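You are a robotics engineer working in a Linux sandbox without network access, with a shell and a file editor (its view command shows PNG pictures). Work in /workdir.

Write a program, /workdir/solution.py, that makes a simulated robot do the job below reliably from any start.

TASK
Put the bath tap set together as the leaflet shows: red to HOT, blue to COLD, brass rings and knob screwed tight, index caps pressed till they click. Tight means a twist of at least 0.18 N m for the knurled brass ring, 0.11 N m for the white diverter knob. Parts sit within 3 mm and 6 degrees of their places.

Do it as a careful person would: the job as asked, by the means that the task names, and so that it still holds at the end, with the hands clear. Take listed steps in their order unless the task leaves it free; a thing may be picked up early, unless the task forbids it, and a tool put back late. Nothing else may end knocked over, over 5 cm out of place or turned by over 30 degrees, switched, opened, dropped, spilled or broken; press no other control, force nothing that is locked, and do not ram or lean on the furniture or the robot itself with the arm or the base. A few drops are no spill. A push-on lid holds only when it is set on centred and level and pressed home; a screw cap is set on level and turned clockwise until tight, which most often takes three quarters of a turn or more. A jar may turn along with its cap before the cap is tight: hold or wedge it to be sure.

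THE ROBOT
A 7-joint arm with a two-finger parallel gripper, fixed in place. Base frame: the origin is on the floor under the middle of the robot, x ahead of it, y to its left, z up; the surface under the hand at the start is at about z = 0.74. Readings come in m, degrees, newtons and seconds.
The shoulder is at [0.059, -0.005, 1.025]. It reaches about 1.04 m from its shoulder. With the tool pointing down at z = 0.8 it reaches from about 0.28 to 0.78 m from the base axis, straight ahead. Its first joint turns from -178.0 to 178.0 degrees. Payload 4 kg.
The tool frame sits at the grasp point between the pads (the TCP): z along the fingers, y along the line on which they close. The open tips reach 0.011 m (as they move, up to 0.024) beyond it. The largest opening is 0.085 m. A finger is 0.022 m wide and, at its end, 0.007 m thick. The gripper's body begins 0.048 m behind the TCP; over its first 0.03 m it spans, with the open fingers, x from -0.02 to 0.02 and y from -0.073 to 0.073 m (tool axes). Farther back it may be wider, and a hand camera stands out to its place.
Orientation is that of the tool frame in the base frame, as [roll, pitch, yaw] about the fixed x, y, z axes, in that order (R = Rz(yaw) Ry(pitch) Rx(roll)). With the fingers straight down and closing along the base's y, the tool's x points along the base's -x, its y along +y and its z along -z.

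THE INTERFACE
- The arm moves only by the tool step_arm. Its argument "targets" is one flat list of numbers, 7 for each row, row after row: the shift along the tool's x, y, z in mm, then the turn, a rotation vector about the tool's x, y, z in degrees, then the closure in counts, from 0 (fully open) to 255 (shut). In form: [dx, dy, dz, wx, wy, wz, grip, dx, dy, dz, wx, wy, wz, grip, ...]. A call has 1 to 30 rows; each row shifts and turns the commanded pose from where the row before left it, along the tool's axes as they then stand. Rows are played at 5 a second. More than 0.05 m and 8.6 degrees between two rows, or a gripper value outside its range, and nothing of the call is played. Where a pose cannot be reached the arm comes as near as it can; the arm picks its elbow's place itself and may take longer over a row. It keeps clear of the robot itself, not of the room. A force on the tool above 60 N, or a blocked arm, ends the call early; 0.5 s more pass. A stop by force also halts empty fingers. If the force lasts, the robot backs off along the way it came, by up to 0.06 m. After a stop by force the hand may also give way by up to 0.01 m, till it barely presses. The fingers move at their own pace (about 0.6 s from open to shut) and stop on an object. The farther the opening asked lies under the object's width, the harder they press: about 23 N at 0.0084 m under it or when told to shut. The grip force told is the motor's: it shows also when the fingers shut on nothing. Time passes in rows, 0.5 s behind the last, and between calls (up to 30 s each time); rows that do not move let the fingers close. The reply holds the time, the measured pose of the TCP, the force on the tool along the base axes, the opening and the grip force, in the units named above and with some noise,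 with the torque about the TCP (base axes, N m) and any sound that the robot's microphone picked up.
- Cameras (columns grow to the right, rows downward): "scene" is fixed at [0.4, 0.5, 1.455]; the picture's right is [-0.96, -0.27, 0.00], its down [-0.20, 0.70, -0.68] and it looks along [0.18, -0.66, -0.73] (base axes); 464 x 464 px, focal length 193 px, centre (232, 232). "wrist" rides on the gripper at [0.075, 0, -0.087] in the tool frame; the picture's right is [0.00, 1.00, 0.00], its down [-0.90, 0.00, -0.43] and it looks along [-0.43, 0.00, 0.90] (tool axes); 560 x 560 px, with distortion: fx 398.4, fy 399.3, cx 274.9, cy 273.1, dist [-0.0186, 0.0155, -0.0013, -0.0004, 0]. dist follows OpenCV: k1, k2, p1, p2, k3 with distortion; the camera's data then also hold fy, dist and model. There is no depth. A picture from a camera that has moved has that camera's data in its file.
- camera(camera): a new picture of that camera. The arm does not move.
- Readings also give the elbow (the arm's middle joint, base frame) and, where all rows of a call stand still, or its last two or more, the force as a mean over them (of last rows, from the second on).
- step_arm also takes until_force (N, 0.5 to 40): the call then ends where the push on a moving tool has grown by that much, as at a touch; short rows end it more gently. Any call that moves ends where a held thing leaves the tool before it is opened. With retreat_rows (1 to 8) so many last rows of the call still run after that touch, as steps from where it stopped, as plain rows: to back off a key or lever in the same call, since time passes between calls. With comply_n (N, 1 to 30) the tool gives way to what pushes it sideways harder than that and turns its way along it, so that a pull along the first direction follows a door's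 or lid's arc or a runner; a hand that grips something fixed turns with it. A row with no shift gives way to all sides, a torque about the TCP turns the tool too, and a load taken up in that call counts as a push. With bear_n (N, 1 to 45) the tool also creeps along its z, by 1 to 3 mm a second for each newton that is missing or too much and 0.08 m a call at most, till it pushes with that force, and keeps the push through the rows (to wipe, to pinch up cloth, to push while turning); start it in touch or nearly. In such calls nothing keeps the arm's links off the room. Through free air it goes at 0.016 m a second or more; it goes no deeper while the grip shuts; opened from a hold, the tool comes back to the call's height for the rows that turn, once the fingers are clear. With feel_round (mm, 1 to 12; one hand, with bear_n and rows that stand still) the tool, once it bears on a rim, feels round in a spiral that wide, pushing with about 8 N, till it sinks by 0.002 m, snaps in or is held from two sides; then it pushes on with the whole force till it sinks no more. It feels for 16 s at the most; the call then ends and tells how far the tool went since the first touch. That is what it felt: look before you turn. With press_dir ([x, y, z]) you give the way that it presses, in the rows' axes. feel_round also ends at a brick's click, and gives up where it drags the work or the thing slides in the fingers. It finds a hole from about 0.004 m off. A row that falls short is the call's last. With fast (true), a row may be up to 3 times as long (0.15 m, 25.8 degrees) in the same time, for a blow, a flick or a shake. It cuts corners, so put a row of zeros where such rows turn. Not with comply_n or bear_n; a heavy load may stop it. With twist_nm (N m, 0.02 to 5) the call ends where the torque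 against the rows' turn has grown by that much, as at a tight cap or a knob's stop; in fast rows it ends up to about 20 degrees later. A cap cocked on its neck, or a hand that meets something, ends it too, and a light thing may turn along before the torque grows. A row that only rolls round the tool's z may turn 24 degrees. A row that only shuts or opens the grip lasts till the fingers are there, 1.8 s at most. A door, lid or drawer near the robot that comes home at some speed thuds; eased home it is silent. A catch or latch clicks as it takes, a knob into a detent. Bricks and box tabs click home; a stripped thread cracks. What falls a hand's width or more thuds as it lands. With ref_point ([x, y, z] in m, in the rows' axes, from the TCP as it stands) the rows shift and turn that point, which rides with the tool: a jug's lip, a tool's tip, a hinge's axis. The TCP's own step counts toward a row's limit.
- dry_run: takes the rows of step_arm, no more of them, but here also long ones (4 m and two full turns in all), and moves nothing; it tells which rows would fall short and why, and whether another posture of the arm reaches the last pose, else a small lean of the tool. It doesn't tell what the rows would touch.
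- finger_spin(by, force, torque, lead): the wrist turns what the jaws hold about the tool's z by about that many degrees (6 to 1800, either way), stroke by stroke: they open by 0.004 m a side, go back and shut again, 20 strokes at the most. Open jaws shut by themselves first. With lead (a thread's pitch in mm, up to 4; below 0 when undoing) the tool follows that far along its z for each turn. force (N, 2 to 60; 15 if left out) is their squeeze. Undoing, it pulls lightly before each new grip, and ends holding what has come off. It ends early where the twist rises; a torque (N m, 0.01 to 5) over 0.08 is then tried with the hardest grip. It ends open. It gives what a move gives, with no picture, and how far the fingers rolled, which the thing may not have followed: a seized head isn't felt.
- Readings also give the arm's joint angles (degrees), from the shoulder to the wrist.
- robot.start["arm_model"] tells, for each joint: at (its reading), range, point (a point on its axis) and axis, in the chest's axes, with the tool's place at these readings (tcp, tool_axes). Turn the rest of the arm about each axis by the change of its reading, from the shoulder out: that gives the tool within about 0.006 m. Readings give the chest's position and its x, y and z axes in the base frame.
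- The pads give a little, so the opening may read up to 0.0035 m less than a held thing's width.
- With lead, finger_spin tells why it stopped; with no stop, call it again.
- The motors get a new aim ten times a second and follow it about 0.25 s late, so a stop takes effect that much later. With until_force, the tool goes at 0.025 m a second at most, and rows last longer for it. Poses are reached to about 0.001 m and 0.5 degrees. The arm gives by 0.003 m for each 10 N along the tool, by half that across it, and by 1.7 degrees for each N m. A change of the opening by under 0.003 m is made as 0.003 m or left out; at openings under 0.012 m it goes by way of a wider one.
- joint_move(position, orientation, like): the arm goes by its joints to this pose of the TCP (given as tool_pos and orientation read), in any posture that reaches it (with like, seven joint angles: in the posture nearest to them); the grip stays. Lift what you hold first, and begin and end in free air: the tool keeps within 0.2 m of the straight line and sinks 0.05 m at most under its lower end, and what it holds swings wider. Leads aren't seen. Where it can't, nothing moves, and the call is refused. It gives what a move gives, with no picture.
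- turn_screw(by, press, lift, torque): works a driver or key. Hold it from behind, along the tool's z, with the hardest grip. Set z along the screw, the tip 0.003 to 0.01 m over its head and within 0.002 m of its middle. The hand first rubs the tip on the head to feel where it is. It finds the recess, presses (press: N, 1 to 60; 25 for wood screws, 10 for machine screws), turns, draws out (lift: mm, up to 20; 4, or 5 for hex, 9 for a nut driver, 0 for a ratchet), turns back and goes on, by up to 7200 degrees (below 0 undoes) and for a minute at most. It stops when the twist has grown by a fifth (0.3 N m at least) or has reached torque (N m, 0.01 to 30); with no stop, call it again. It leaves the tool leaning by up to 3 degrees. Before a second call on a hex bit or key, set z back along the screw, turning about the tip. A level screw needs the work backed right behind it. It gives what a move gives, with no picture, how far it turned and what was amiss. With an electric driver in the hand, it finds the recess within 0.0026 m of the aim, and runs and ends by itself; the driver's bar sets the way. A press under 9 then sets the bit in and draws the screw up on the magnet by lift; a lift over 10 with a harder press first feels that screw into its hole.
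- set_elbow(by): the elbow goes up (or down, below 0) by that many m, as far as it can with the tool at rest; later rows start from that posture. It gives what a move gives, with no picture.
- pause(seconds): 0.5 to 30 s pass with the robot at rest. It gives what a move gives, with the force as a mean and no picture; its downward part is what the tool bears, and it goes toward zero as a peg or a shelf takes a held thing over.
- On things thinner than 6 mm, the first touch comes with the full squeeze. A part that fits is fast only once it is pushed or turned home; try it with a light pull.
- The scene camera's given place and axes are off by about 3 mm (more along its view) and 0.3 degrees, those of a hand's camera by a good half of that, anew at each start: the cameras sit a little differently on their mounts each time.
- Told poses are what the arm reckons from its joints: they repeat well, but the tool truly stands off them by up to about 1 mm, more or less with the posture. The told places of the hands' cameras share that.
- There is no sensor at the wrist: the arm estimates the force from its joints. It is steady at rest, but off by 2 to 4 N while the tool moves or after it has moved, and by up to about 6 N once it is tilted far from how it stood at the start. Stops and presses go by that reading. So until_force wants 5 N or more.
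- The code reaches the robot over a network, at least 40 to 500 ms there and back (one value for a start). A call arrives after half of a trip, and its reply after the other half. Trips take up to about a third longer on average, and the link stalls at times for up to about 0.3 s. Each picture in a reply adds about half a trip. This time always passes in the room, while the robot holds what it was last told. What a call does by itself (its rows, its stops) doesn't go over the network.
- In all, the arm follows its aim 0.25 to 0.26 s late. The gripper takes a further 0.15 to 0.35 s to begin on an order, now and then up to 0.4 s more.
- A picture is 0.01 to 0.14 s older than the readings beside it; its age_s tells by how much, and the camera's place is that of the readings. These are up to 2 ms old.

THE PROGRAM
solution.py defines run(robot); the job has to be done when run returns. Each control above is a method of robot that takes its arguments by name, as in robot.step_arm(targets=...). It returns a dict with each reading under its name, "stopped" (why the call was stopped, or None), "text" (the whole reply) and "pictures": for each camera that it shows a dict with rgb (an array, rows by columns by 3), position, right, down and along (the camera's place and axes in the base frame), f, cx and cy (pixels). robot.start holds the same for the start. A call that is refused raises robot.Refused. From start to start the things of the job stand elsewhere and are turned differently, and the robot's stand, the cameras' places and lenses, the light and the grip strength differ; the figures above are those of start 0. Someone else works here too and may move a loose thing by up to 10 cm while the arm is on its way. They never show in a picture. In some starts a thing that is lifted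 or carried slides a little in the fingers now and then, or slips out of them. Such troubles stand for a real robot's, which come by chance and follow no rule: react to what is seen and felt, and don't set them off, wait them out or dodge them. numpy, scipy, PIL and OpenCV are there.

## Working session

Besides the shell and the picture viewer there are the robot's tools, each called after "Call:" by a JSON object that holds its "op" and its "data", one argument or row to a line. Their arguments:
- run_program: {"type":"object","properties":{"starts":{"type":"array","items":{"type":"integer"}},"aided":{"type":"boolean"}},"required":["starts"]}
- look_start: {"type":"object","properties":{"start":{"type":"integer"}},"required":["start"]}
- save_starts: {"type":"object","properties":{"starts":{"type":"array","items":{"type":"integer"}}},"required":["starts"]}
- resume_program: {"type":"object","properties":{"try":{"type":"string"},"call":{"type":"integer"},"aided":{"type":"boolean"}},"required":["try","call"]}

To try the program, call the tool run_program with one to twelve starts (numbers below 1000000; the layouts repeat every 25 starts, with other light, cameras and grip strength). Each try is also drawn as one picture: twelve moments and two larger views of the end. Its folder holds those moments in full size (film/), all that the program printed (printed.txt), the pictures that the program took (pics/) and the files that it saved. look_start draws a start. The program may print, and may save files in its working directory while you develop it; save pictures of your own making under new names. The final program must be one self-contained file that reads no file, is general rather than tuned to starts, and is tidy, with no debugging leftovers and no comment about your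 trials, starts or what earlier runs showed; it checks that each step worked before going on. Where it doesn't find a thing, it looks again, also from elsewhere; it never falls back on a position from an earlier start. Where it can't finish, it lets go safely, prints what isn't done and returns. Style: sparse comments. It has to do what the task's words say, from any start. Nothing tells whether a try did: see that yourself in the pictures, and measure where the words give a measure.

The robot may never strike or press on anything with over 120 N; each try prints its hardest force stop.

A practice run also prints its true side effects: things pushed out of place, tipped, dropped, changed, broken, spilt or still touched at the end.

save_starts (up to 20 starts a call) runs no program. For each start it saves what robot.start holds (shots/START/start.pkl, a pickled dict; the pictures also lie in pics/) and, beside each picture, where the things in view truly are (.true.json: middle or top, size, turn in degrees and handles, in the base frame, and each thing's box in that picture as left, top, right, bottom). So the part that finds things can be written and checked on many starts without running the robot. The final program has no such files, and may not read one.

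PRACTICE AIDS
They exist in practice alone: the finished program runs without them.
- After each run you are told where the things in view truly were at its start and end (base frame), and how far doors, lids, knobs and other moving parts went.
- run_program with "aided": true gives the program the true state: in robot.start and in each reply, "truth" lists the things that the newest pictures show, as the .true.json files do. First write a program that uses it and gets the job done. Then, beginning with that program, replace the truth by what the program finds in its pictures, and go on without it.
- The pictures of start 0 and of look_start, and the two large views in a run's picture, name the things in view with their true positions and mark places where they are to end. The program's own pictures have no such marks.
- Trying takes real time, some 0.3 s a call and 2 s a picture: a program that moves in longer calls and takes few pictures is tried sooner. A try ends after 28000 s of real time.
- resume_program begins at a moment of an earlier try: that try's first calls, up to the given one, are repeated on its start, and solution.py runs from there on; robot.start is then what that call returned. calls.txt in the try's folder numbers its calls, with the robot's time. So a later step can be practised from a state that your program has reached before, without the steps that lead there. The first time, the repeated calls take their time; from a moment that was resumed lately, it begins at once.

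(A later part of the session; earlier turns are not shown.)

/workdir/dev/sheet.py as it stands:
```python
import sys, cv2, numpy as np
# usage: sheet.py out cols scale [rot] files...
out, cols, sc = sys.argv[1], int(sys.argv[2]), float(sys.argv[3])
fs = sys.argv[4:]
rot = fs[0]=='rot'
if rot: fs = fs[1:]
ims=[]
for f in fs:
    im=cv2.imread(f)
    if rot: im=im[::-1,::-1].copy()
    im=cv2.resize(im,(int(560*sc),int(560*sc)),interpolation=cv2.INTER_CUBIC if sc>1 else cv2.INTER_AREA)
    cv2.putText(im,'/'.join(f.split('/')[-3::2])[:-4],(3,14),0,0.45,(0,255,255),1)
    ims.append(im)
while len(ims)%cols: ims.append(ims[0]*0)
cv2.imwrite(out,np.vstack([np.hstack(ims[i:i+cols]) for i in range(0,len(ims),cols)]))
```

Call:
{"op": "resume_program", "data": {
  "try": "007_start1",
  "call": 84,
  "aided": true
}}

```text
start 1: the program ran to its end; ended at 688 s after 129 calls; force stops 0; side effects: none; picture: runs/008_start1/film.png
truly, at the start (base frame, m): bath tap body middle [0.609, 0.246, 0.802], turned -79.0 degrees; red tap cartridge middle [0.652, 0.483, 0.788], turned 40.0 degrees; chrome shroud middle [0.556, 0.511, 0.765], turned -79.0 degrees; cross handle middle [0.558, 0.436, 0.762], turned -84.0 degrees; blue tap cartridge middle [0.739, 0.1, 0.788], turned -25.0 degrees; chrome shroud middle [0.694, -0.008, 0.765], turned 28.0 degrees; cross handle middle [0.645, 0.07, 0.762], turned -34.0 degrees; black diverter collar middle [0.462, 0.13, 0.748], turned -118.0 degrees; knurled brass ring middle [0.629, 0.542, 0.761], turned 78.0 degrees; red index cap middle [0.458, 0.399, 0.75], turned -84.0 degrees; knurled brass ring middle [0.78, -0.011, 0.761], turned 39.0 degrees; blue index cap middle [0.63, -0.011, 0.756], turned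 -123.0 degrees; white diverter knob middle [0.564, -0.075, 0.762], turned 53.0 degrees; green work board middle [0.619, 0.248, 0.745], turned -79.0 degrees
truly, at the end (base frame, m): bath tap body middle [0.61, 0.247, 0.802], turned -79.0 degrees; red tap cartridge middle [0.635, 0.327, 0.847], turned 38.0 degrees; chrome shroud middle [0.556, 0.511, 0.765], turned -79.0 degrees; cross handle middle [0.558, 0.436, 0.762], turned -84.0 degrees; chrome shroud middle [0.664, 0.181, 0.837], turned 42.0 degrees; cross handle middle [0.665, 0.181, 0.865], turned 12.0 degrees; black diverter collar middle [0.649, 0.254, 0.836], turned -114.0 degrees; knurled brass ring middle [0.63, 0.542, 0.761], turned 78.0 degrees; blue index cap middle [0.665, 0.181, 0.885], turned -110.0 degrees; white diverter knob middle [0.65, 0.255, 0.856], turned 78.0 degrees; green work board middle [0.619, 0.249, 0.745], turned -79.0 degrees; tap leaflet middle [0.855, 0.318, 0.873], turned -80.0 degrees; folded pyjama top middle [0.706, -0.208, 0.771], turned -77.0 degrees; folded pyjama top middle [0.715, -0.202, 0.75], turned -80.0 degrees
 -2.0, 8.2] ; mean force: [-1.91, -1.89, 7.5] ; ft_torque: [0.23, -0.03, 0.16] ; gripper_width: 0.0207 ; finger_force: 30.0
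base [0.6639 0.1811 0.8783]
   TRUTH [([0.665, 0.181, 0.885], -107.0, 0, [0.878, 0.891])]
bear 12 | time_s: 672.2 ; tool_pos: [0.6639, 0.1808, 0.9055] ; orientation: [-179.8, -0.1, 15.0] ; force: [-3.2, -2.2, 11.1] ; mean force: [-3.39, -2.39, 11.46] ; ft_torque: [0.21, -0.03, 0.17] ; gripper_width: 0.0207 ; finger_force: 29.9
base [0.664  0.1812 0.8783]
   TRUTH [([0.665, 0.181, 0.885], -107.0, 0, [0.878, 0.891])]
bear 16 | time_s: 675.0 ; tool_pos: [0.664, 0.1808, 0.9054] ; orientation: [-179.8, -0.3, 15.0] ; force: [-5.1, -3.0, 16.3] ; mean force: [-4.94, -2.95, 15.59] ; ft_torque: [0.21, 0.03, 0.17] ; gripper_width: 0.0207 ; finger_force: 30.4
base [0.6642 0.1813 0.8782]
   TRUTH [([0.665, 0.181, 0.885], -107.0, 0, [0.878, 0.891])]
bear 20 | time_s: 677.7 ; tool_pos: [0.6641, 0.1809, 0.905] ; orientation: [-179.8, -0.4, 15.0] ; force: [-6.5, -3.5, 19.9] ; mean force: [-6.38, -3.45, 19.36] ; ft_torque: [0.21, 0.02, 0.17] ; gripper_width: 0.0207 ; finger_force: 30.0
base [0.6644 0.1814 0.8778]
   TRUTH [([0.665, 0.181, 0.885], -107.0, 0, [0.878, 0.891])]
bear 25 | time_s: 680.4 ; tool_pos: [0.6651, 0.1809, 0.9006] ; orientation: [-179.9, -0.8, 15.0] ; force: [-4.8, -2.3, 24.9] ; mean force: [-4.51, -2.47, 22.86] ; ft_torque: [0.09, -0.04, 0.14] ; gripper_width: 0.0207 ; finger_force: 30.2
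base [0.6656 0.1814 0.8734]
   TRUTH [([0.665, 0.181, 0.885], -110.0, 0, [0.878, 0.891])]
bear 30 | time_s: 683.2 ; tool_pos: [0.6652, 0.1809, 0.9005] ; orientation: [-179.9, -0.9, 15.0] ; force: [-6.6, -2.7, 30.4] ; mean force: [-6.43, -2.87, 29.52] ; ft_torque: [0.05, 0.03, 0.14] ; gripper_width: 0.0207 ; finger_force: 29.7
base [0.6657 0.1814 0.8733]
   TRUTH [([0.665, 0.181, 0.885], -110.0, 0, [0.878, 0.891])]
grip 150.2994011976048 0.0347 0.1 [-1.5, -1.7, 1.8]
open | time_s: 685.4 ; tool_pos: [0.665, 0.1809, 0.9005] ; orientation: [-179.9, -0.9, 15.1] ; force: [-1.5, -1.7, 1.8] ; mean force: [-1.58, -1.75, 2.11] ; ft_torque: [0.23, -0.25, 0.18] ; gripper_width: 0.0347 ; finger_force: 0.1
pause | time_s: 687.0 ; tool_pos: [0.6651, 0.1809, 0.9007] ; orientation: [-179.9, -0.9, 15.1] ; force: [-1.6, -1.8, 1.7] ; mean force: [-1.56, -1.77, 1.79] ; ft_torque: [0.25, -0.25, 0.17] ; gripper_width: 0.0347 ; finger_force: 0.2
go 1 err [ -0.4  -0.1 -21.1] [-0.1 -0.9  0.1]  [-2.2, -0.4, -0.3]
   TRUTH [([0.665, 0.181, 0.885], -110.0, 0, [0.878, 0.891])]
```

```bash
cd /workdir; R=$(ls -d runs/* | tail -1); echo $R; grep -v '^go [1-6]' $R/printed.txt | sed 's/; the commanded pose now lies on the row.s line, as far along as the tool got//; s/time_s: //; s/ft_torque/T/; s/gripper_width/w/; s/finger_force/ff/; s/ force: [^;]*; mean/ mean/' | cut -c1-520 | head -62;  python3 dev/sheet.py v/a.png 6 0.58 $(ls $R/pics/*wrist.png | tail -n 36)
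```

```text
runs/008_start1
grip 255 0.0488 29.7 [0.0, -0.9, 0.1]
go 0 err [-0.7  0.  29.8] [-0.2  0.2 -0.2] stopped in row 25: the force on the tool changed by as much as was asked [-0.3, -2.6, 0.5]
lower | 288.4 ; tool_pos: [0.6632, 0.1814, 0.8742] ; orientation: [179.8, -0.2, 15.5] ; force: [-0.3, -2.6, 0.5] ; T: [0.46, -0.02, 0.09] ; w: 0.0488 ; ff: 29.5 ; stopped in row 25: the force on the tool changed by as much as was asked
base [0.6631 0.1809 0.8448]
bear 4 | 297.8 ; tool_pos: [0.6624, 0.1796, 0.851] ; orientation: [179.9, -0.4, 15.6] ; mean force: [-0.76, -1.99, 3.32] ; T: [0.12, 0.0, 0.11] ; w: 0.0488 ; ff: 29.9 ; the tool went since the first touch: [-0.0006, -0.0014, -0.001] ; stopped in row 10: it sank and bears again, or is held from two sides; the commanded pose is now the measured one
base [0.6624 0.1792 0.8216]
   TRUTH [([0.556, 0.511, 0.765], -79.0, 0, [0.75, 0.781]), ([0.663, 0.18, 0.838], 44.0, 0, [0.822, 0.853])]
bear 8 | 313.8 ; tool_pos: [0.663, 0.1805, 0.8476] ; orientation: [179.7, -1.2, 18.1] ; mean force: [-1.12, -1.67, 7.94] ; T: [0.23, -0.19, 0.08] ; w: 0.0488 ; ff: 28.8 ; the tool went since the first touch: [0.0004, 0.0007, -0.0033] ; stopped in row 10: it sank and bears again, or is held from two sides; the commanded pose is now the measured one
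base [0.6634 0.1801 0.8182]
   TRUTH [([0.556, 0.511, 0.765], -79.0, 0, [0.75, 0.781]), ([0.663, 0.181, 0.838], 42.0, 0, [0.822, 0.853])]
grip 60.47904191616765 0.0649 0.0 [-0.8, -1.2, 0.4]
open | 315.2 ; tool_pos: [0.663, 0.1805, 0.8475] ; orientation: [179.7, -1.2, 18.1] ; mean force: [-0.69, -0.84, 0.66] ; T: [0.28, -0.12, 0.07] ; w: 0.0649 ; ff: 0.0
pause | 316.8 ; tool_pos: [0.663, 0.1805, 0.8476] ; orientation: [179.7, -1.2, 18.1] ; mean force: [-0.78, -1.03, 0.28] ; T: [0.25, -0.11, 0.07] ; w: 0.0649 ; ff: 0.1
   TRUTH [([0.556, 0.511, 0.765], -79.0, 0, [0.75, 0.781]), ([0.663, 0.181, 0.837], 42.0, 0, [0.822, 0.853])]
grip 255 0.0212 29.8 [-0.7, -1.0, 1.4]
go 0 err [ 0.4 -0.4  6.1] [ 0.  -0.1  0.4] stopped in row 21: the force on the tool changed by as much as was asked [-1.3, -1.4, 1.7]
lower | 336.4 ; tool_pos: [0.6482, 0.2544, 0.8531] ; orientation: [180.0, 0.1, 21.0] ; force: [-1.3, -1.4, 1.7] ; T: [0.21, -0.11, 0.23] ; w: 0.0212 ; ff: 29.8 ; stopped in row 21: the force on the tool changed by as much as was asked
base [0.6491 0.2543 0.8261]
bear 4 | 341.6 ; tool_pos: [0.6485, 0.2547, 0.8531] ; orientation: [180.0, 0.1, 21.0] ; mean force: [-0.84, -2.05, 4.93] ; T: [0.32, 0.03, 0.2] ; w: 0.0212 ; ff: 29.4 ; the tool went since the first touch: [0.0002, 0.0002, 0.0] ; stopped in row 10: it sank and bears again, or is held from two sides; the commanded pose is now the measured one
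base [0.6494 0.2546 0.8261]
   TRUTH [([0.649, 0.255, 0.836], -113.0, 0, [0.828, 0.844])]
bear 8 | 348.5 ; tool_pos: [0.6477, 0.2533, 0.8529] ; orientation: [-179.8, -1.0, 20.8] ; mean force: [-1.96, -3.06, 8.36] ; T: [0.23, -0.14, 0.19] ; w: 0.0212 ; ff: 29.3 ; the tool went since the first touch: [-0.001, -0.0013, -0.0002] ; stopped in row 10: it sank and bears again, or is held from two sides; the commanded pose is now the measured one
base [0.6491 0.2535 0.8259]
   TRUTH [([0.649, 0.254, 0.836], -114.0, 0, [0.828, 0.844])]
grip 150.2994011976048 0.0357 0.0 [-1.4, -1.5, 1.1]
   TRUTH [([0.648, 0.254, 0.836], -114.0, 0, [0.828, 0.844])]
grip 255 0.0281 30.0 [0.3, -2.0, 1.7]
go 0 err [-0.2  0.2  9.9] [0.1 0.  0. ] stopped in row 9: the force on the tool changed by as much as was asked [-0.9, -0.3, 0.6]
lower | 368.2 ; tool_pos: [0.6483, 0.2541, 0.8792] ; orientation: [-179.9, 0.0, 21.4] ; force: [-0.9, -0.3, 0.6] ; T: [0.2, -0.18, 0.21] ; w: 0.0281 ; ff: 30.0 ; stopped in row 9: the force on the tool changed by as much as was asked
base [0.6486 0.255  0.8499]
bear 4 | 385.4 ; tool_pos: [0.6481, 0.254, 0.8789] ; orientation: [-179.7, -0.8, 20.1] ; mean force: [-1.17, -0.72, 4.76] ; T: [0.32, 0.02, 0.17] ; w: 0.0281 ; ff: 29.6 ; the tool went since the first touch: [-0.0002, -0.0001, -0.0003]
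base [0.6487 0.2551 0.8496]
   TRUTH [([0.649, 0.255, 0.862], 82.0, 0, [0.85, 0.875])]
spin | 417.6 ; tool_pos: [0.6491, 0.254, 0.8776] ; orientation: [-179.7, 0.2, 20.4] ; mean force: [0.05, -2.01, 0.42] ; T: [0.34, -0.05, 0.09] ; w: 0.0421 ; ff: 0.1 ; fingers rolled: 360.0 ; strokes: 4
   TRUTH [([0.649, 0.255, 0.861], 82.0, 0, [0.849, 0.874])]
spin | 450.4 ; tool_pos: [0.6491, 0.2539, 0.8774] ; orientation: [-179.4, 0.4, 20.6] ; mean force: [-0.47, -1.19, 0.66] ; T: [0.21, 0.04, 0.1] ; w: 0.0421 ; ff: 0.1 ; fingers rolled: 360.0 ; strokes: 4
   TRUTH [([0.649, 0.255, 0.86], 83.0, 0, [0.848, 0.873])]
spin | 483.6 ; tool_pos: [0.6491, 0.2547, 0.8767] ; orientation: [-178.8, 0.6, 20.3] ; mean force: [-0.36, -1.82, -0.02] ; T: [0.51, -0.17, 0.03] ; w: 0.0421 ; ff: 0.0 ; fingers rolled: 360.0 ; strokes: 4
   TRUTH [([0.649, 0.255, 0.859], 83.0, 0, [0.847, 0.872])]
spin | 516.7 ; tool_pos: [0.6491, 0.2538, 0.8758] ; orientation: [-178.5, 0.9, 20.2] ; mean force: [-0.33, -1.63, 1.1] ; T: [0.31, -0.21, 0.16] ; w: 0.0421 ; ff: 0.0 ; fingers rolled: 360.0 ; strokes: 4
   TRUTH [([0.649, 0.255, 0.858], 85.0, 0, [0.846, 0.871])]
spin | 549.6 ; tool_pos: [0.6497, 0.2538, 0.8756] ; orientation: [-177.6, 0.8, 20.2] ; mean force: [0.81, -0.58, -0.9] ; T: [0.12, 0.1, 0.08] ; w: 0.0416 ; ff: 0.1 ; fingers rolled: 360.0 ; strokes: 4
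   TRUTH [([0.649, 0.255, 0.857], 89.0, 0, [0.845, 0.87])]
spin | 582.1 ; tool_pos: [0.6492, 0.2534, 0.875] ; orientation: [-177.0, 1.1, 20.2] ; mean force: [-0.96, -1.07, 1.26] ; T: [0.19, -0.23, 0.09] ; w: 0.0416 ; ff: 0.2 ; fingers rolled: 360.0 ; strokes: 4
   TRUTH [([0.649, 0.255, 0.856], 94.0, 0, [0.844, 0.869])]
spin | 594.5 ; tool_pos: [0.6489, 0.2537, 0.8755] ; orientation: [-177.9, 1.9, 3.0] ; mean force: [-1.3, -0.26, 0.34] ; T: [0.24, -0.31, 0.06] ; w: 0.0416 ; ff: 0.0 ; fingers rolled: 11.0 ; strokes: 2 ; stopped: the twist at the wrist rose to the torque asked for
   TRUTH [([0.649, 0.255, 0.856], 78.0, 0, [0.844, 0.869])]
   TRUTH [([0.649, 0.255, 0.856], 78.0, 0, [0.844, 0.869])]
grip 255 0.0361 28.4 [-1.5, -2.5, 2.1]
go 0 err [-0.2 -0.2  2.9] [ 0.   0.1 -0.1] stopped in row 21: the force on the tool changed by as much as was asked [-2.2, -2.3, 2.1]
lower | 613.9 ; tool_pos: [0.6635, 0.1806, 0.8831] ; orientation: [-180.0, -0.1, 56.5] ; force: [-2.2, -2.3, 2.1] ; T: [0.39, -0.41, 0.31] ; w: 0.0361 ; ff: 28.6 ; stopped in row 21: the force on the tool changed by as much as was asked
base [0.6635 0.1808 0.8529]
bear 4 | 618.6 ; tool_pos: [0.6644, 0.1811, 0.883] ; orientation: [-180.0, 0.0, 56.5] ; mean force: [-0.62, -1.65, 4.42] ; T: [0.22, -0.27, 0.2] ; w: 0.0361 ; ff: 27.6 ; the tool went since the first touch: [0.0008, 0.0006, 0.0] ; stopped in row 10: it sank and bears again, or is held from two sides; the commanded pose is now the measured one
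base [0.6643 0.1813 0.8528]
   TRUTH [([0.558, 0.436, 0.762], -84.0, 0, [0.75, 0.774]), ([0.664, 0.181, 0.865], 12.0, 0, [0.853, 0.877])]
bear 8 | 624.7 ; tool_pos: [0.6628, 0.1805, 0.8834] ; orientation: [179.5, -0.8, 56.6] ; mean force: [-2.18, -2.11, 7.03] ; T: [0.26, -0.03, 0.19] ; w: 0.0357 ; ff: 27.5 ; the tool went since the first touch: [-0.0013, -0.0006, 0.0002] ; stopped in row 10: it sank and bears again, or is held from two sides; the commanded pose is now the measured one
base [0.6632 0.1809 0.8532]
   TRUTH [([0.558, 0.436, 0.762], -84.0, 0, [0.75, 0.774]), ([0.663, 0.181, 0.865], 12.0, 1, [0.853, 0.878])]
bear 12 | 642.0 ; tool_pos: [0.663, 0.1803, 0.8832] ; orientation: [179.8, -0.2, 57.4] ; mean force: [-1.08, -0.74, 7.87] ; T: [0.25, -0.15, 0.16] ; w: 0.0357 ; ff: 27.5 ; the tool went since the first touch: [0.0002, -0.0002, -0.0002]
base [0.6631 0.1805 0.853 ]
   TRUTH [([0.558, 0.436, 0.762], -84.0, 0, [0.75, 0.774]), ([0.663, 0.181, 0.865], 12.0, 0, [0.853, 0.877])]
grip 60.47904191616765 0.0649 0.1 [0.0, -2.4, 1.4]
```

View /workdir/v/a.png

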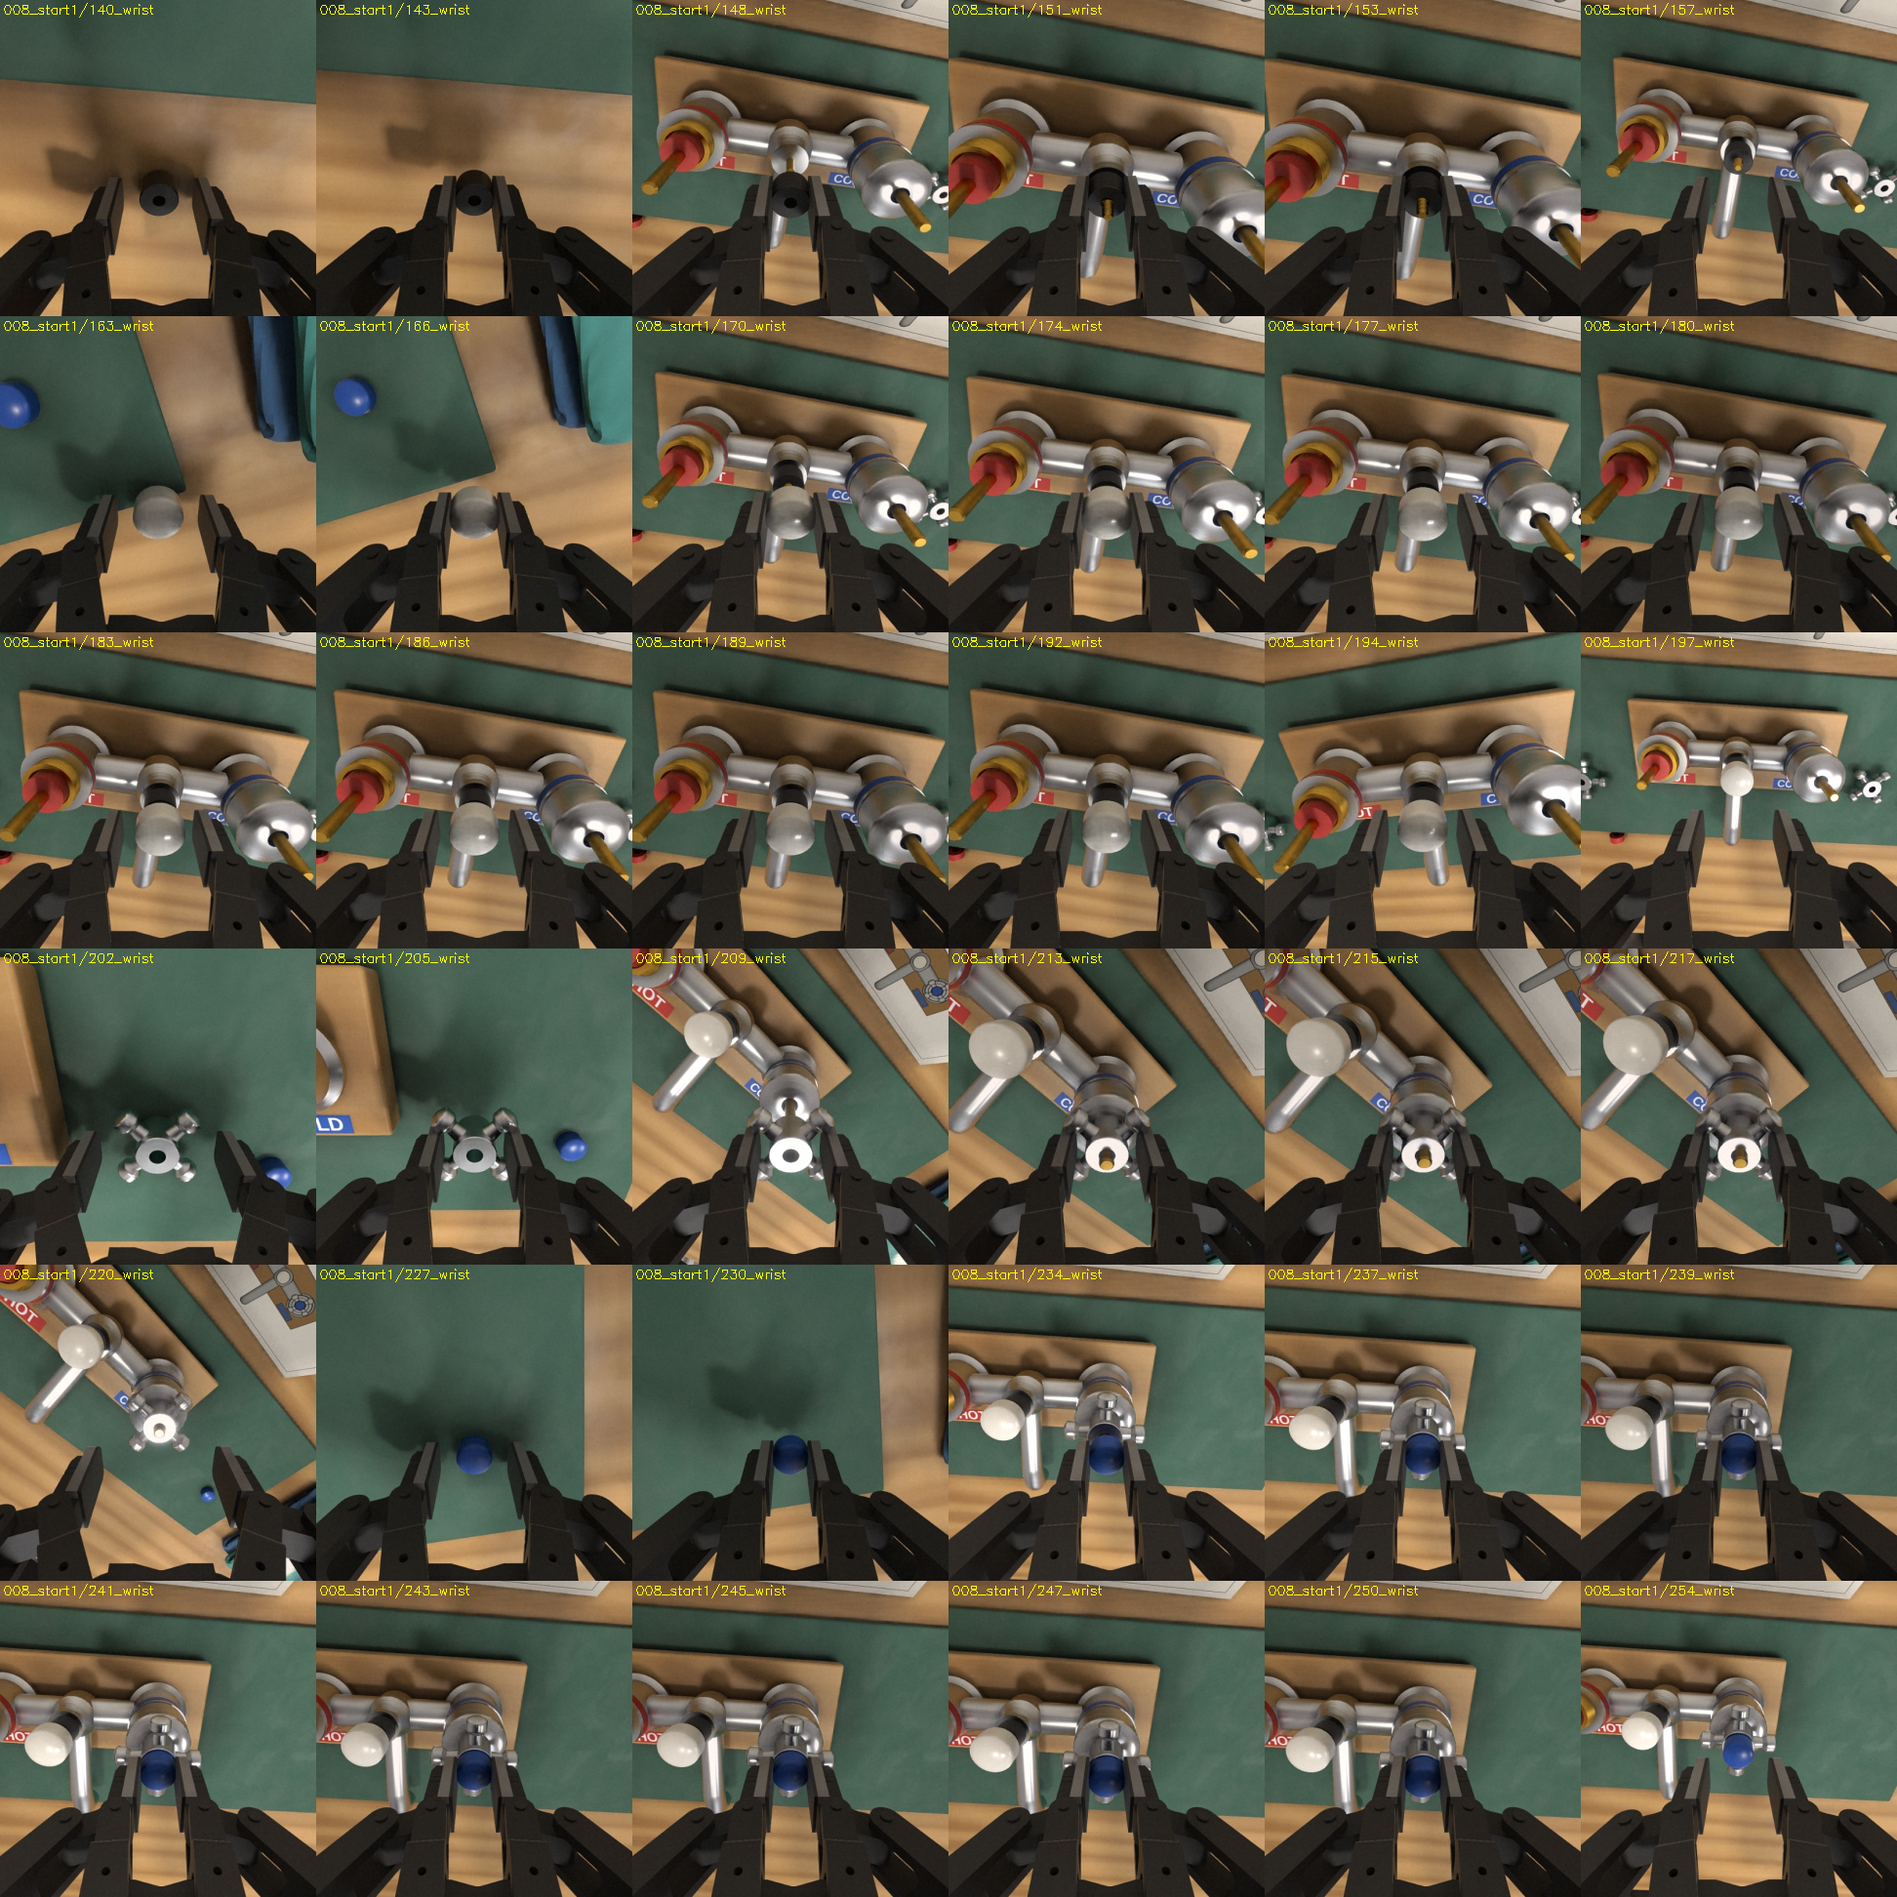

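```bash
cd /workdir && ls -la . src dev runs shots | head -120 && grep -n -i -E "click|sound|heard" runs/008_start1/printed.txt | head -20
```

```text
.:
total 44
drwxr-xr-x  9 agent agent 4096 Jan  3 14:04 .
drwxr-xr-x 22 root  root  4096 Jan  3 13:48 ..
drwxr-xr-x  2 agent agent 4096 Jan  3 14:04 dev
drwxr-xr-x  2 agent agent 4096 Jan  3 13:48 pics
drwxr-xr-x  9 agent agent 4096 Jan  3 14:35 runs
drwxr-xr-x 14 agent agent 4096 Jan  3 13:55 shots
-rw-r--r--  1 agent agent 6603 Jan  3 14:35 solution.py
drwxr-xr-x  2 agent agent 4096 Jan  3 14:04 src
drwxr-xr-x  3 agent agent 4096 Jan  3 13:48 start0
drwxr-xr-x  2 agent agent 4096 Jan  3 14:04 v

dev:
total 40
drwxr-xr-x 2 agent agent 4096 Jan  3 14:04 .
drwxr-xr-x 9 agent agent 4096 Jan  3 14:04 ..
-rw-r--r-- 1 agent agent 4789 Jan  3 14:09 base.py
-rw-r--r-- 1 agent agent  462 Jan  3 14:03 crop.py
-rw-r--r-- 1 agent agent 4377 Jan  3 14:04 fitdev.py
-rw-r--r-- 1 agent agent 1452 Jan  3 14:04 m_body.py
-rw-r--r-- 1 agent agent 3035 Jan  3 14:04 m_parts.py
-rw-r--r-- 1 agent agent  614 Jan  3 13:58 sheet.py

runs:
total 36
drwxr-xr-x 9 agent agent 4096 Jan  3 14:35 .
drwxr-xr-x 9 agent agent 4096 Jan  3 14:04 ..
drwxr-xr-x 3 agent agent 4096 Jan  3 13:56 002_start1
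drwxr-xr-x 4 agent agent 4096 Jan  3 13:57 003_start1
drwxr-xr-x 4 agent agent 4096 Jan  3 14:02 004_start1
drwxr-xr-x 4 agent agent 4096 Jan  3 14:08 005_start1
drwxr-xr-x 4 agent agent 4096 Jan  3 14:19 006_start1
drwxr-xr-x 4 agent agent 4096 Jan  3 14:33 007_start1
drwxr-xr-x 4 agent agent 4096 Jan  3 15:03 008_start1

shots:
total 56
drwxr-xr-x 14 agent agent 4096 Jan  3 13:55 .
drwxr-xr-x  9 agent agent 4096 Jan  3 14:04 ..
drwxr-xr-x  3 agent agent 4096 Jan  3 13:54 0
drwxr-xr-x  3 agent agent 4096 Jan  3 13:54 1
drwxr-xr-x  3 agent agent 4096 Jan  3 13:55 10
drwxr-xr-x  3 agent agent 4096 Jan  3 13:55 11
drwxr-xr-x  3 agent agent 4096 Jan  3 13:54 2
drwxr-xr-x  3 agent agent 4096 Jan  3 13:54 3
drwxr-xr-x  3 agent agent 4096 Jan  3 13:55 4
drwxr-xr-x  3 agent agent 4096 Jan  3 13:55 5
drwxr-xr-x  3 agent agent 4096 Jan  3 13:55 6
drwxr-xr-x  3 agent agent 4096 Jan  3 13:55 7
drwxr-xr-x  3 agent agent 4096 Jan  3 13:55 8
drwxr-xr-x  3 agent agent 4096 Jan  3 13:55 9

src:
total 16
drwxr-xr-x 2 agent agent 4096 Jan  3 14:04 .
drwxr-xr-x 9 agent agent 4096 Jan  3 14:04 ..
-rw-r--r-- 1 agent agent 6666 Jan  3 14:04 a_core.py
```

```bash
cd /workdir && cat src/a_core.py && cat dev/base.py
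```

```text
import cv2
import numpy as np
from scipy.spatial.transform import Rotation as Rot

MM = 0.001
UP = np.array([0.0, 0.0, 1.0])


# ---------------------------------------------------------------- geometry

def unit(v):
    v = np.asarray(v, float)
    return v / np.maximum(np.linalg.norm(v, axis=-1, keepdims=True), 1e-12)


def turn(axis, degrees):
    return cv2.Rodrigues(unit(axis) * np.radians(degrees))[0]


def rotvec(R):
    return Rot.from_matrix(R).as_rotvec()


def heading(degrees):
    return np.array([np.cos(np.radians(degrees)), np.sin(np.radians(degrees)), 0.0])


def azimuth(v):
    return float(np.degrees(np.arctan2(v[1], v[0])))


def wrap(degrees, period=360.0):
    return (degrees + period / 2) % period - period / 2


def angle(a, b):
    return float(np.degrees(np.arccos(np.clip(unit(a) @ unit(b), -1, 1))))


def swing(a, b):
    """The smallest rotation that takes direction a to direction b."""
    axis = np.cross(a, b)
    if np.linalg.norm(axis) < 1e-9:
        axis = np.cross(a, [0.36, 0.48, 0.8])
    return turn(axis, angle(a, b))


class Pose:
    def __init__(self, R=None, p=(0, 0, 0)):
        self.R = np.eye(3) if R is None else np.array(R, float)
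        self.p = np.array(p, float)

    def __matmul__(self, other):
        return Pose(self.R @ other.R, self.R @ other.p + self.p)

    def __call__(self, points):
        return np.asarray(points, float) @ self.R.T + self.p

    def local(self, points):
        return (np.asarray(points, float) - self.p) @ self.R

    @property
    def inv(self):
        return Pose(self.R.T, -self.R.T @ self.p)

    @property
    def axis(self):
        return self.R[:, 2]

    def shifted(self, by):
        return Pose(self.R, self.p + by)

    def nudged(self, d):
        """Shifted by d[:3] and turned by d[3:] about its origin, along the outer axes."""
        return Pose(cv2.Rodrigues(np.array(d[3:], float))[0] @ self.R, self.p + d[:3])

    def offset(self, other):
        return np.r_[self.p - other.p, rotvec(self.R @ other.R.T)]


# ---------------------------------------------------------------- shapes

class Turned:
    """A solid of revolution; the profile runs anticlockwise in (radius, height), in mm."""
    CELL = 0.2 * MM

    def __init__(self, profile, frame=None, crease=40, drawn=True):
        self.frame = frame or Pose()
        self.drawn = drawn
        v = self.v = np.array(profile, float) * MM
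        d = unit(np.roll(v, -1, 0) - v)
        self.normal = np.c_[d[:, 1], -d[:, 0]]
        self.sharp = (d * np.roll(d, 1, 0)).sum(1) < np.cos(np.radians(crease))
        self.low = v[:, 1].min() - 2 * self.CELL
        cells = np.round((v - [0, self.low]) / self.CELL).astype(np.int32)
        solid = np.zeros(cells.max(0)[::-1] + 4, np.uint8)
        self.solid = cv2.erode(cv2.fillPoly(solid, [cells], 1), np.ones((5, 5), np.uint8)) > 0
        counts = np.where(v[:, 0] > 0, np.clip(v[:, 0] / MM * 3.2, 20, 72), 0).astype(int)
        self.ring_of = np.repeat(np.arange(len(v)), counts)
        self.ring_at = np.concatenate([np.arange(n) * 2 * np.pi / n for n in counts if n])
        span = np.linalg.norm(np.roll(v, -1, 0) - v, axis=1)
        counts = np.where((np.abs(d[:, 1]) > 0.2) & (v[:, 0] + np.roll(v[:, 0], -1) > 0),
                          span / (1.8 * MM) + 0.3, 0).astype(int)
        self.side_of = np.tile(np.repeat(np.arange(len(v)), counts), 2)
        self.side_at = np.tile(np.concatenate([(np.arange(n) + 0.5) / max(n, 1) for n in counts]), 2)
        self.side_sign = np.repeat([1, -1], counts.sum())

    def contains(self, points):
        q = self.frame.local(points)
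        rows, cols = self.solid.shape
        i = np.clip((q[..., 2] - self.low) / self.CELL + 0.5, 0, rows - 1).astype(int)
        j = np.minimum(np.hypot(q[..., 0], q[..., 1]) / self.CELL + 0.5, cols - 1).astype(int)
        return self.solid[i, j]

    def edges(self, eye):
        """Points and tangents on its creases and outline, and which of them face the eye."""
        e = self.frame.local(eye)
        far, bearing = np.hypot(e[0], e[1]) + 1e-9, np.arctan2(e[1], e[0])
        k, a = self.ring_of, self.ring_at
        r, z = self.v[k].T
        to_eye = np.c_[far * np.cos(a - bearing) - r, e[2] - z]
        after, before = [(to_eye * self.normal[i]).sum(1) > 0 for i in (k, k - 1)]
        shown = (after ^ before) | (after & before & self.sharp[k])
        points = np.c_[r * np.cos(a), r * np.sin(a), z]
        tangents = np.c_[-np.sin(a), np.cos(a), 0 * a]
        k = self.side_of
        step = np.roll(self.v, -1, 0)[k] - self.v[k]
        r, z = (self.v[k] + step * self.side_at[:, None]).T
        c = (r - self.normal[k, 1] / self.normal[k, 0] * (e[2] - z)) / far
        a = bearing + self.side_sign * np.arccos(np.clip(c, -1, 1))
        points = np.r_[points, np.c_[r * np.cos(a), r * np.sin(a), z]]
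        tangents = np.r_[tangents, unit(np.c_[step[:, 0] * np.cos(a), step[:, 0] * np.sin(a), step[:, 1]])]
        shown = np.r_[shown, (np.abs(c) < 1) & (self.normal[k, 0] > 0)]
        return self.frame(points), tangents @ self.frame.R.T, shown


class Outline:
    """A flat rectangle's border, in mm."""
    drawn = True

    def __init__(self, x0, x1, y0, y1, z, counts):
        corners = np.array([[x0, y0, z], [x1, y0, z], [x1, y1, z], [x0, y1, z]], float) * MM
        sides = np.roll(corners, -1, 0) - corners
        self.points = np.concatenate([c + np.linspace(0.08, 0.92, n)[:, None] * s
                                      for c, s, n in zip(corners, sides, counts * 2)])
        self.tangents = np.repeat(unit(sides), counts * 2, 0)

    def contains(self, points):
        return np.zeros(points.shape[:-1], bool)

    def edges(self, eye):
        return self.points, self.tangents, np.ones(len(self.points), bool)


class Shape:
    def __init__(self, pieces, depth):
        self.pieces = pieces
        self.march = np.geomspace(0.8 * MM, depth * MM, 22)
        self.cache = {}

    def contains(self, points):
        return np.any([piece.contains(points) for piece in self.pieces], 0)

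    def hides(self, points, eye):
        rays = points[:, None] + unit(eye - points)[:, None] * self.march[:, None]
        return self.contains(rays).any(1)

    def edges(self, eye):
        key = tuple(np.round(eye / (3 * MM)))
        if key not in self.cache:
            if len(self.cache) > 2000:
                self.cache.clear()
            points, tangents, shown = map(np.concatenate, zip(*[p.edges(eye) for p in self.pieces if p.drawn]))
            shown[shown] = ~self.hides(points[shown], eye)
            self.cache[key] = points[shown], tangents[shown]
        return self.cache[key]
import numpy as np, cv2, time
from scipy.spatial.transform import Rotation as Rot

def rot_of(rpy):
    return Rot.from_euler('xyz', rpy, degrees=True).as_matrix()

def down(yaw, lean=0.0, lean_dir=None):
    """yaw: base heading of tool -x (camera look direction). lean: tips outward along lean_dir"""
    R = Rot.from_euler('z', yaw, degrees=True).as_matrix() @ np.diag([-1., 1, -1])
    if lean:
        a = np.radians(yaw if lean_dir is None else lean_dir)
        ax = np.array([np.sin(a), -np.cos(a), 0])
        R = Rot.from_rotvec(ax * np.radians(lean)).as_matrix() @ R
    return R

class Arm:
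    def __init__(s, robot):
        s.r = robot; s.grip = 0; s.take(robot.start); s.sync()
    def take(s, rep):
        s.rep = rep
        if 'tool_pos' in rep:
            s.p = np.array(rep['tool_pos']); s.R = rot_of(rep['orientation'])
        return rep
    def rows(s, p0, R0, p1, R1, step=0.04, turn=8.0, grip=None):
        g = s.grip if grip is None else grip
        rv = Rot.from_matrix(R0.T @ R1).as_rotvec()
        n = max(1, int(np.ceil(max(np.linalg.norm(p1 - p0) / step, np.degrees(np.linalg.norm(rv)) / turn))))
        out = []; R = R0; dR = Rot.from_rotvec(rv / n).as_matrix()
        for i in range(n):
            out.append(list(R.T @ (p1 - p0) / n * 1000) + list(np.degrees(rv / n)) + [g]); R = R @ dR
        return out
    def play(s, rows, **kw):
        for i in range(0, len(rows), 30):
            rep = s.take(s.r.step_arm(targets=[float(x) for r in rows[i:i+30] for x in r], **kw))
            if rep['stopped']: break
        return rep
    def go(s, p, R=None, step=0.04, turn=8.0, **kw):
        R = s.cR if R is None else R
        p = np.array(p, float)
        rep = s.play(s.rows(s.cp, s.cR, p, R, step, turn), **kw)
        s.cp, s.cR = p, R
        if rep['stopped']: s.sync()
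        elif s.n < 6 and not kw:
            s.n += 1; k = 1/s.n
            s.cp = s.cp + k*(s.p-s.cp); s.cR = Rot.from_rotvec(k*Rot.from_matrix(s.R@s.cR.T).as_rotvec()).as_matrix()@s.cR
        print('go', s.n, 'err', ((s.p - p) * 1000).round(1), np.degrees(Rot.from_matrix(R.T @ s.R).as_rotvec()).round(1), rep['stopped'] or '', rep['force'])
        return rep
    def sync(s): s.cp, s.cR, s.n = s.p.copy(), s.R.copy(), 0
    def setgrip(s, g):
        s.grip = g
        rep = s.play([[0]*6+[g]])
        print('grip', g, rep['gripper_width'], rep['finger_force'], rep['force'])
        return rep
    def look(s, target, dist, yaw, pitch):
        """camera looks at target from dist; pitch: angle of view from vertical"""
        R = down(yaw, pitch - 25.5)
        al = R @ np.array([-0.43, 0, 0.9025])
        cam = np.array(target) - al * dist
        return s.go(cam - R @ np.array([0.075, 0, -0.087]), R)

def tip(w): return 0.011+np.sqrt(0.0575**2-(w/2-0.0055)**2)-0.044
def counts(w): return float(np.clip((0.0852-w)/0.000334,0,255))
def az(p): return np.degrees(np.arctan2(p[1],p[0]))
def show(tag,rep):
    print(tag, '|', ' ; '.join(l for l in rep['text'].split('\n') if not l.startswith(('chest','elbow','joint'))))
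def home(a, p, lean=20):
    R = down(az(p)+180, lean, az(p))
    rep = a.take(a.r.joint_move(position=list(p), orientation=list(Rot.from_matrix(R).as_euler('xyz', degrees=True)), like=[-az(p),30,0,75,0,60,0]))
    a.sync()
def fine(a,p,R,n=2):
    a.go(p,R)

def pick(a,base,w,ztip,lean=0,yaw=None,over=0.07):
    base=np.array(base); R=down(az(base)+180 if yaw is None else yaw,lean,az(base))
    p=base+[0,0,ztip+0.011*np.sin(np.radians(lean))]-R[:,2]*tip(w)
    a.grip=counts(min(0.085,w+0.02))
    a.go(p+[0,0,over+0.05],R); a.go(p+[0,0,over],R); fine(a,p,R); a.r.camera(camera='wrist')
    a.setgrip(255); rel=(a.R.T@(base-a.p), a.R.T@np.array([0,0,1.]))
    a.go(a.p+[0,0,0.03]); a.r.camera(camera='wrist')
    return rel
def hover(a,rel,target,lean=0,yaw=None,zsafe=0.95):
    target=np.array(target); R=down(az(target)+180 if yaw is None else yaw,lean,az(target))
    p=target-R@rel[0]
    a.go([a.p[0],a.p[1],max(zsafe,a.p[2])]); a.go([p[0],p[1],max(zsafe,p[2])],R); fine(a,p,R); a.r.camera(camera='wrist')
def lower(a,d,f=6,step=0.002,**kw):
    rep=a.go(a.cp-[0,0,d],None,step,until_force=f,**kw); show('lower',rep); return rep
def basez(a,rel): return (a.p+a.R@rel[0]).round(4)
B=np.array([0.6483,0.2543,0.75]); EX=np.array([np.cos(np.radians(-78.64)),np.sin(np.radians(-78.64)),0])
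HOT=B-0.075*EX; COLD=B+0.075*EX; Z=np.array([0,0,1.])

def bear(a,f,n=10,**kw):
    rep=a.play([[0]*6+[a.grip]]*n,bear_n=f,press_dir=list(a.R.T@-Z),**kw); a.sync(); show('bear %g'%f,rep); return rep
def tr(a,name):
    r=a.r.camera(camera='wrist'); print('   TRUTH',[(t['centre'],t['yaw'],t['tilt'],t['foot_top_z']) for t in r['truth'] if name in t['name']])
def release(a,w,up=0.05):
    a.setgrip(counts(w)); a.sync(); a.go(a.cp+Z*up)
```

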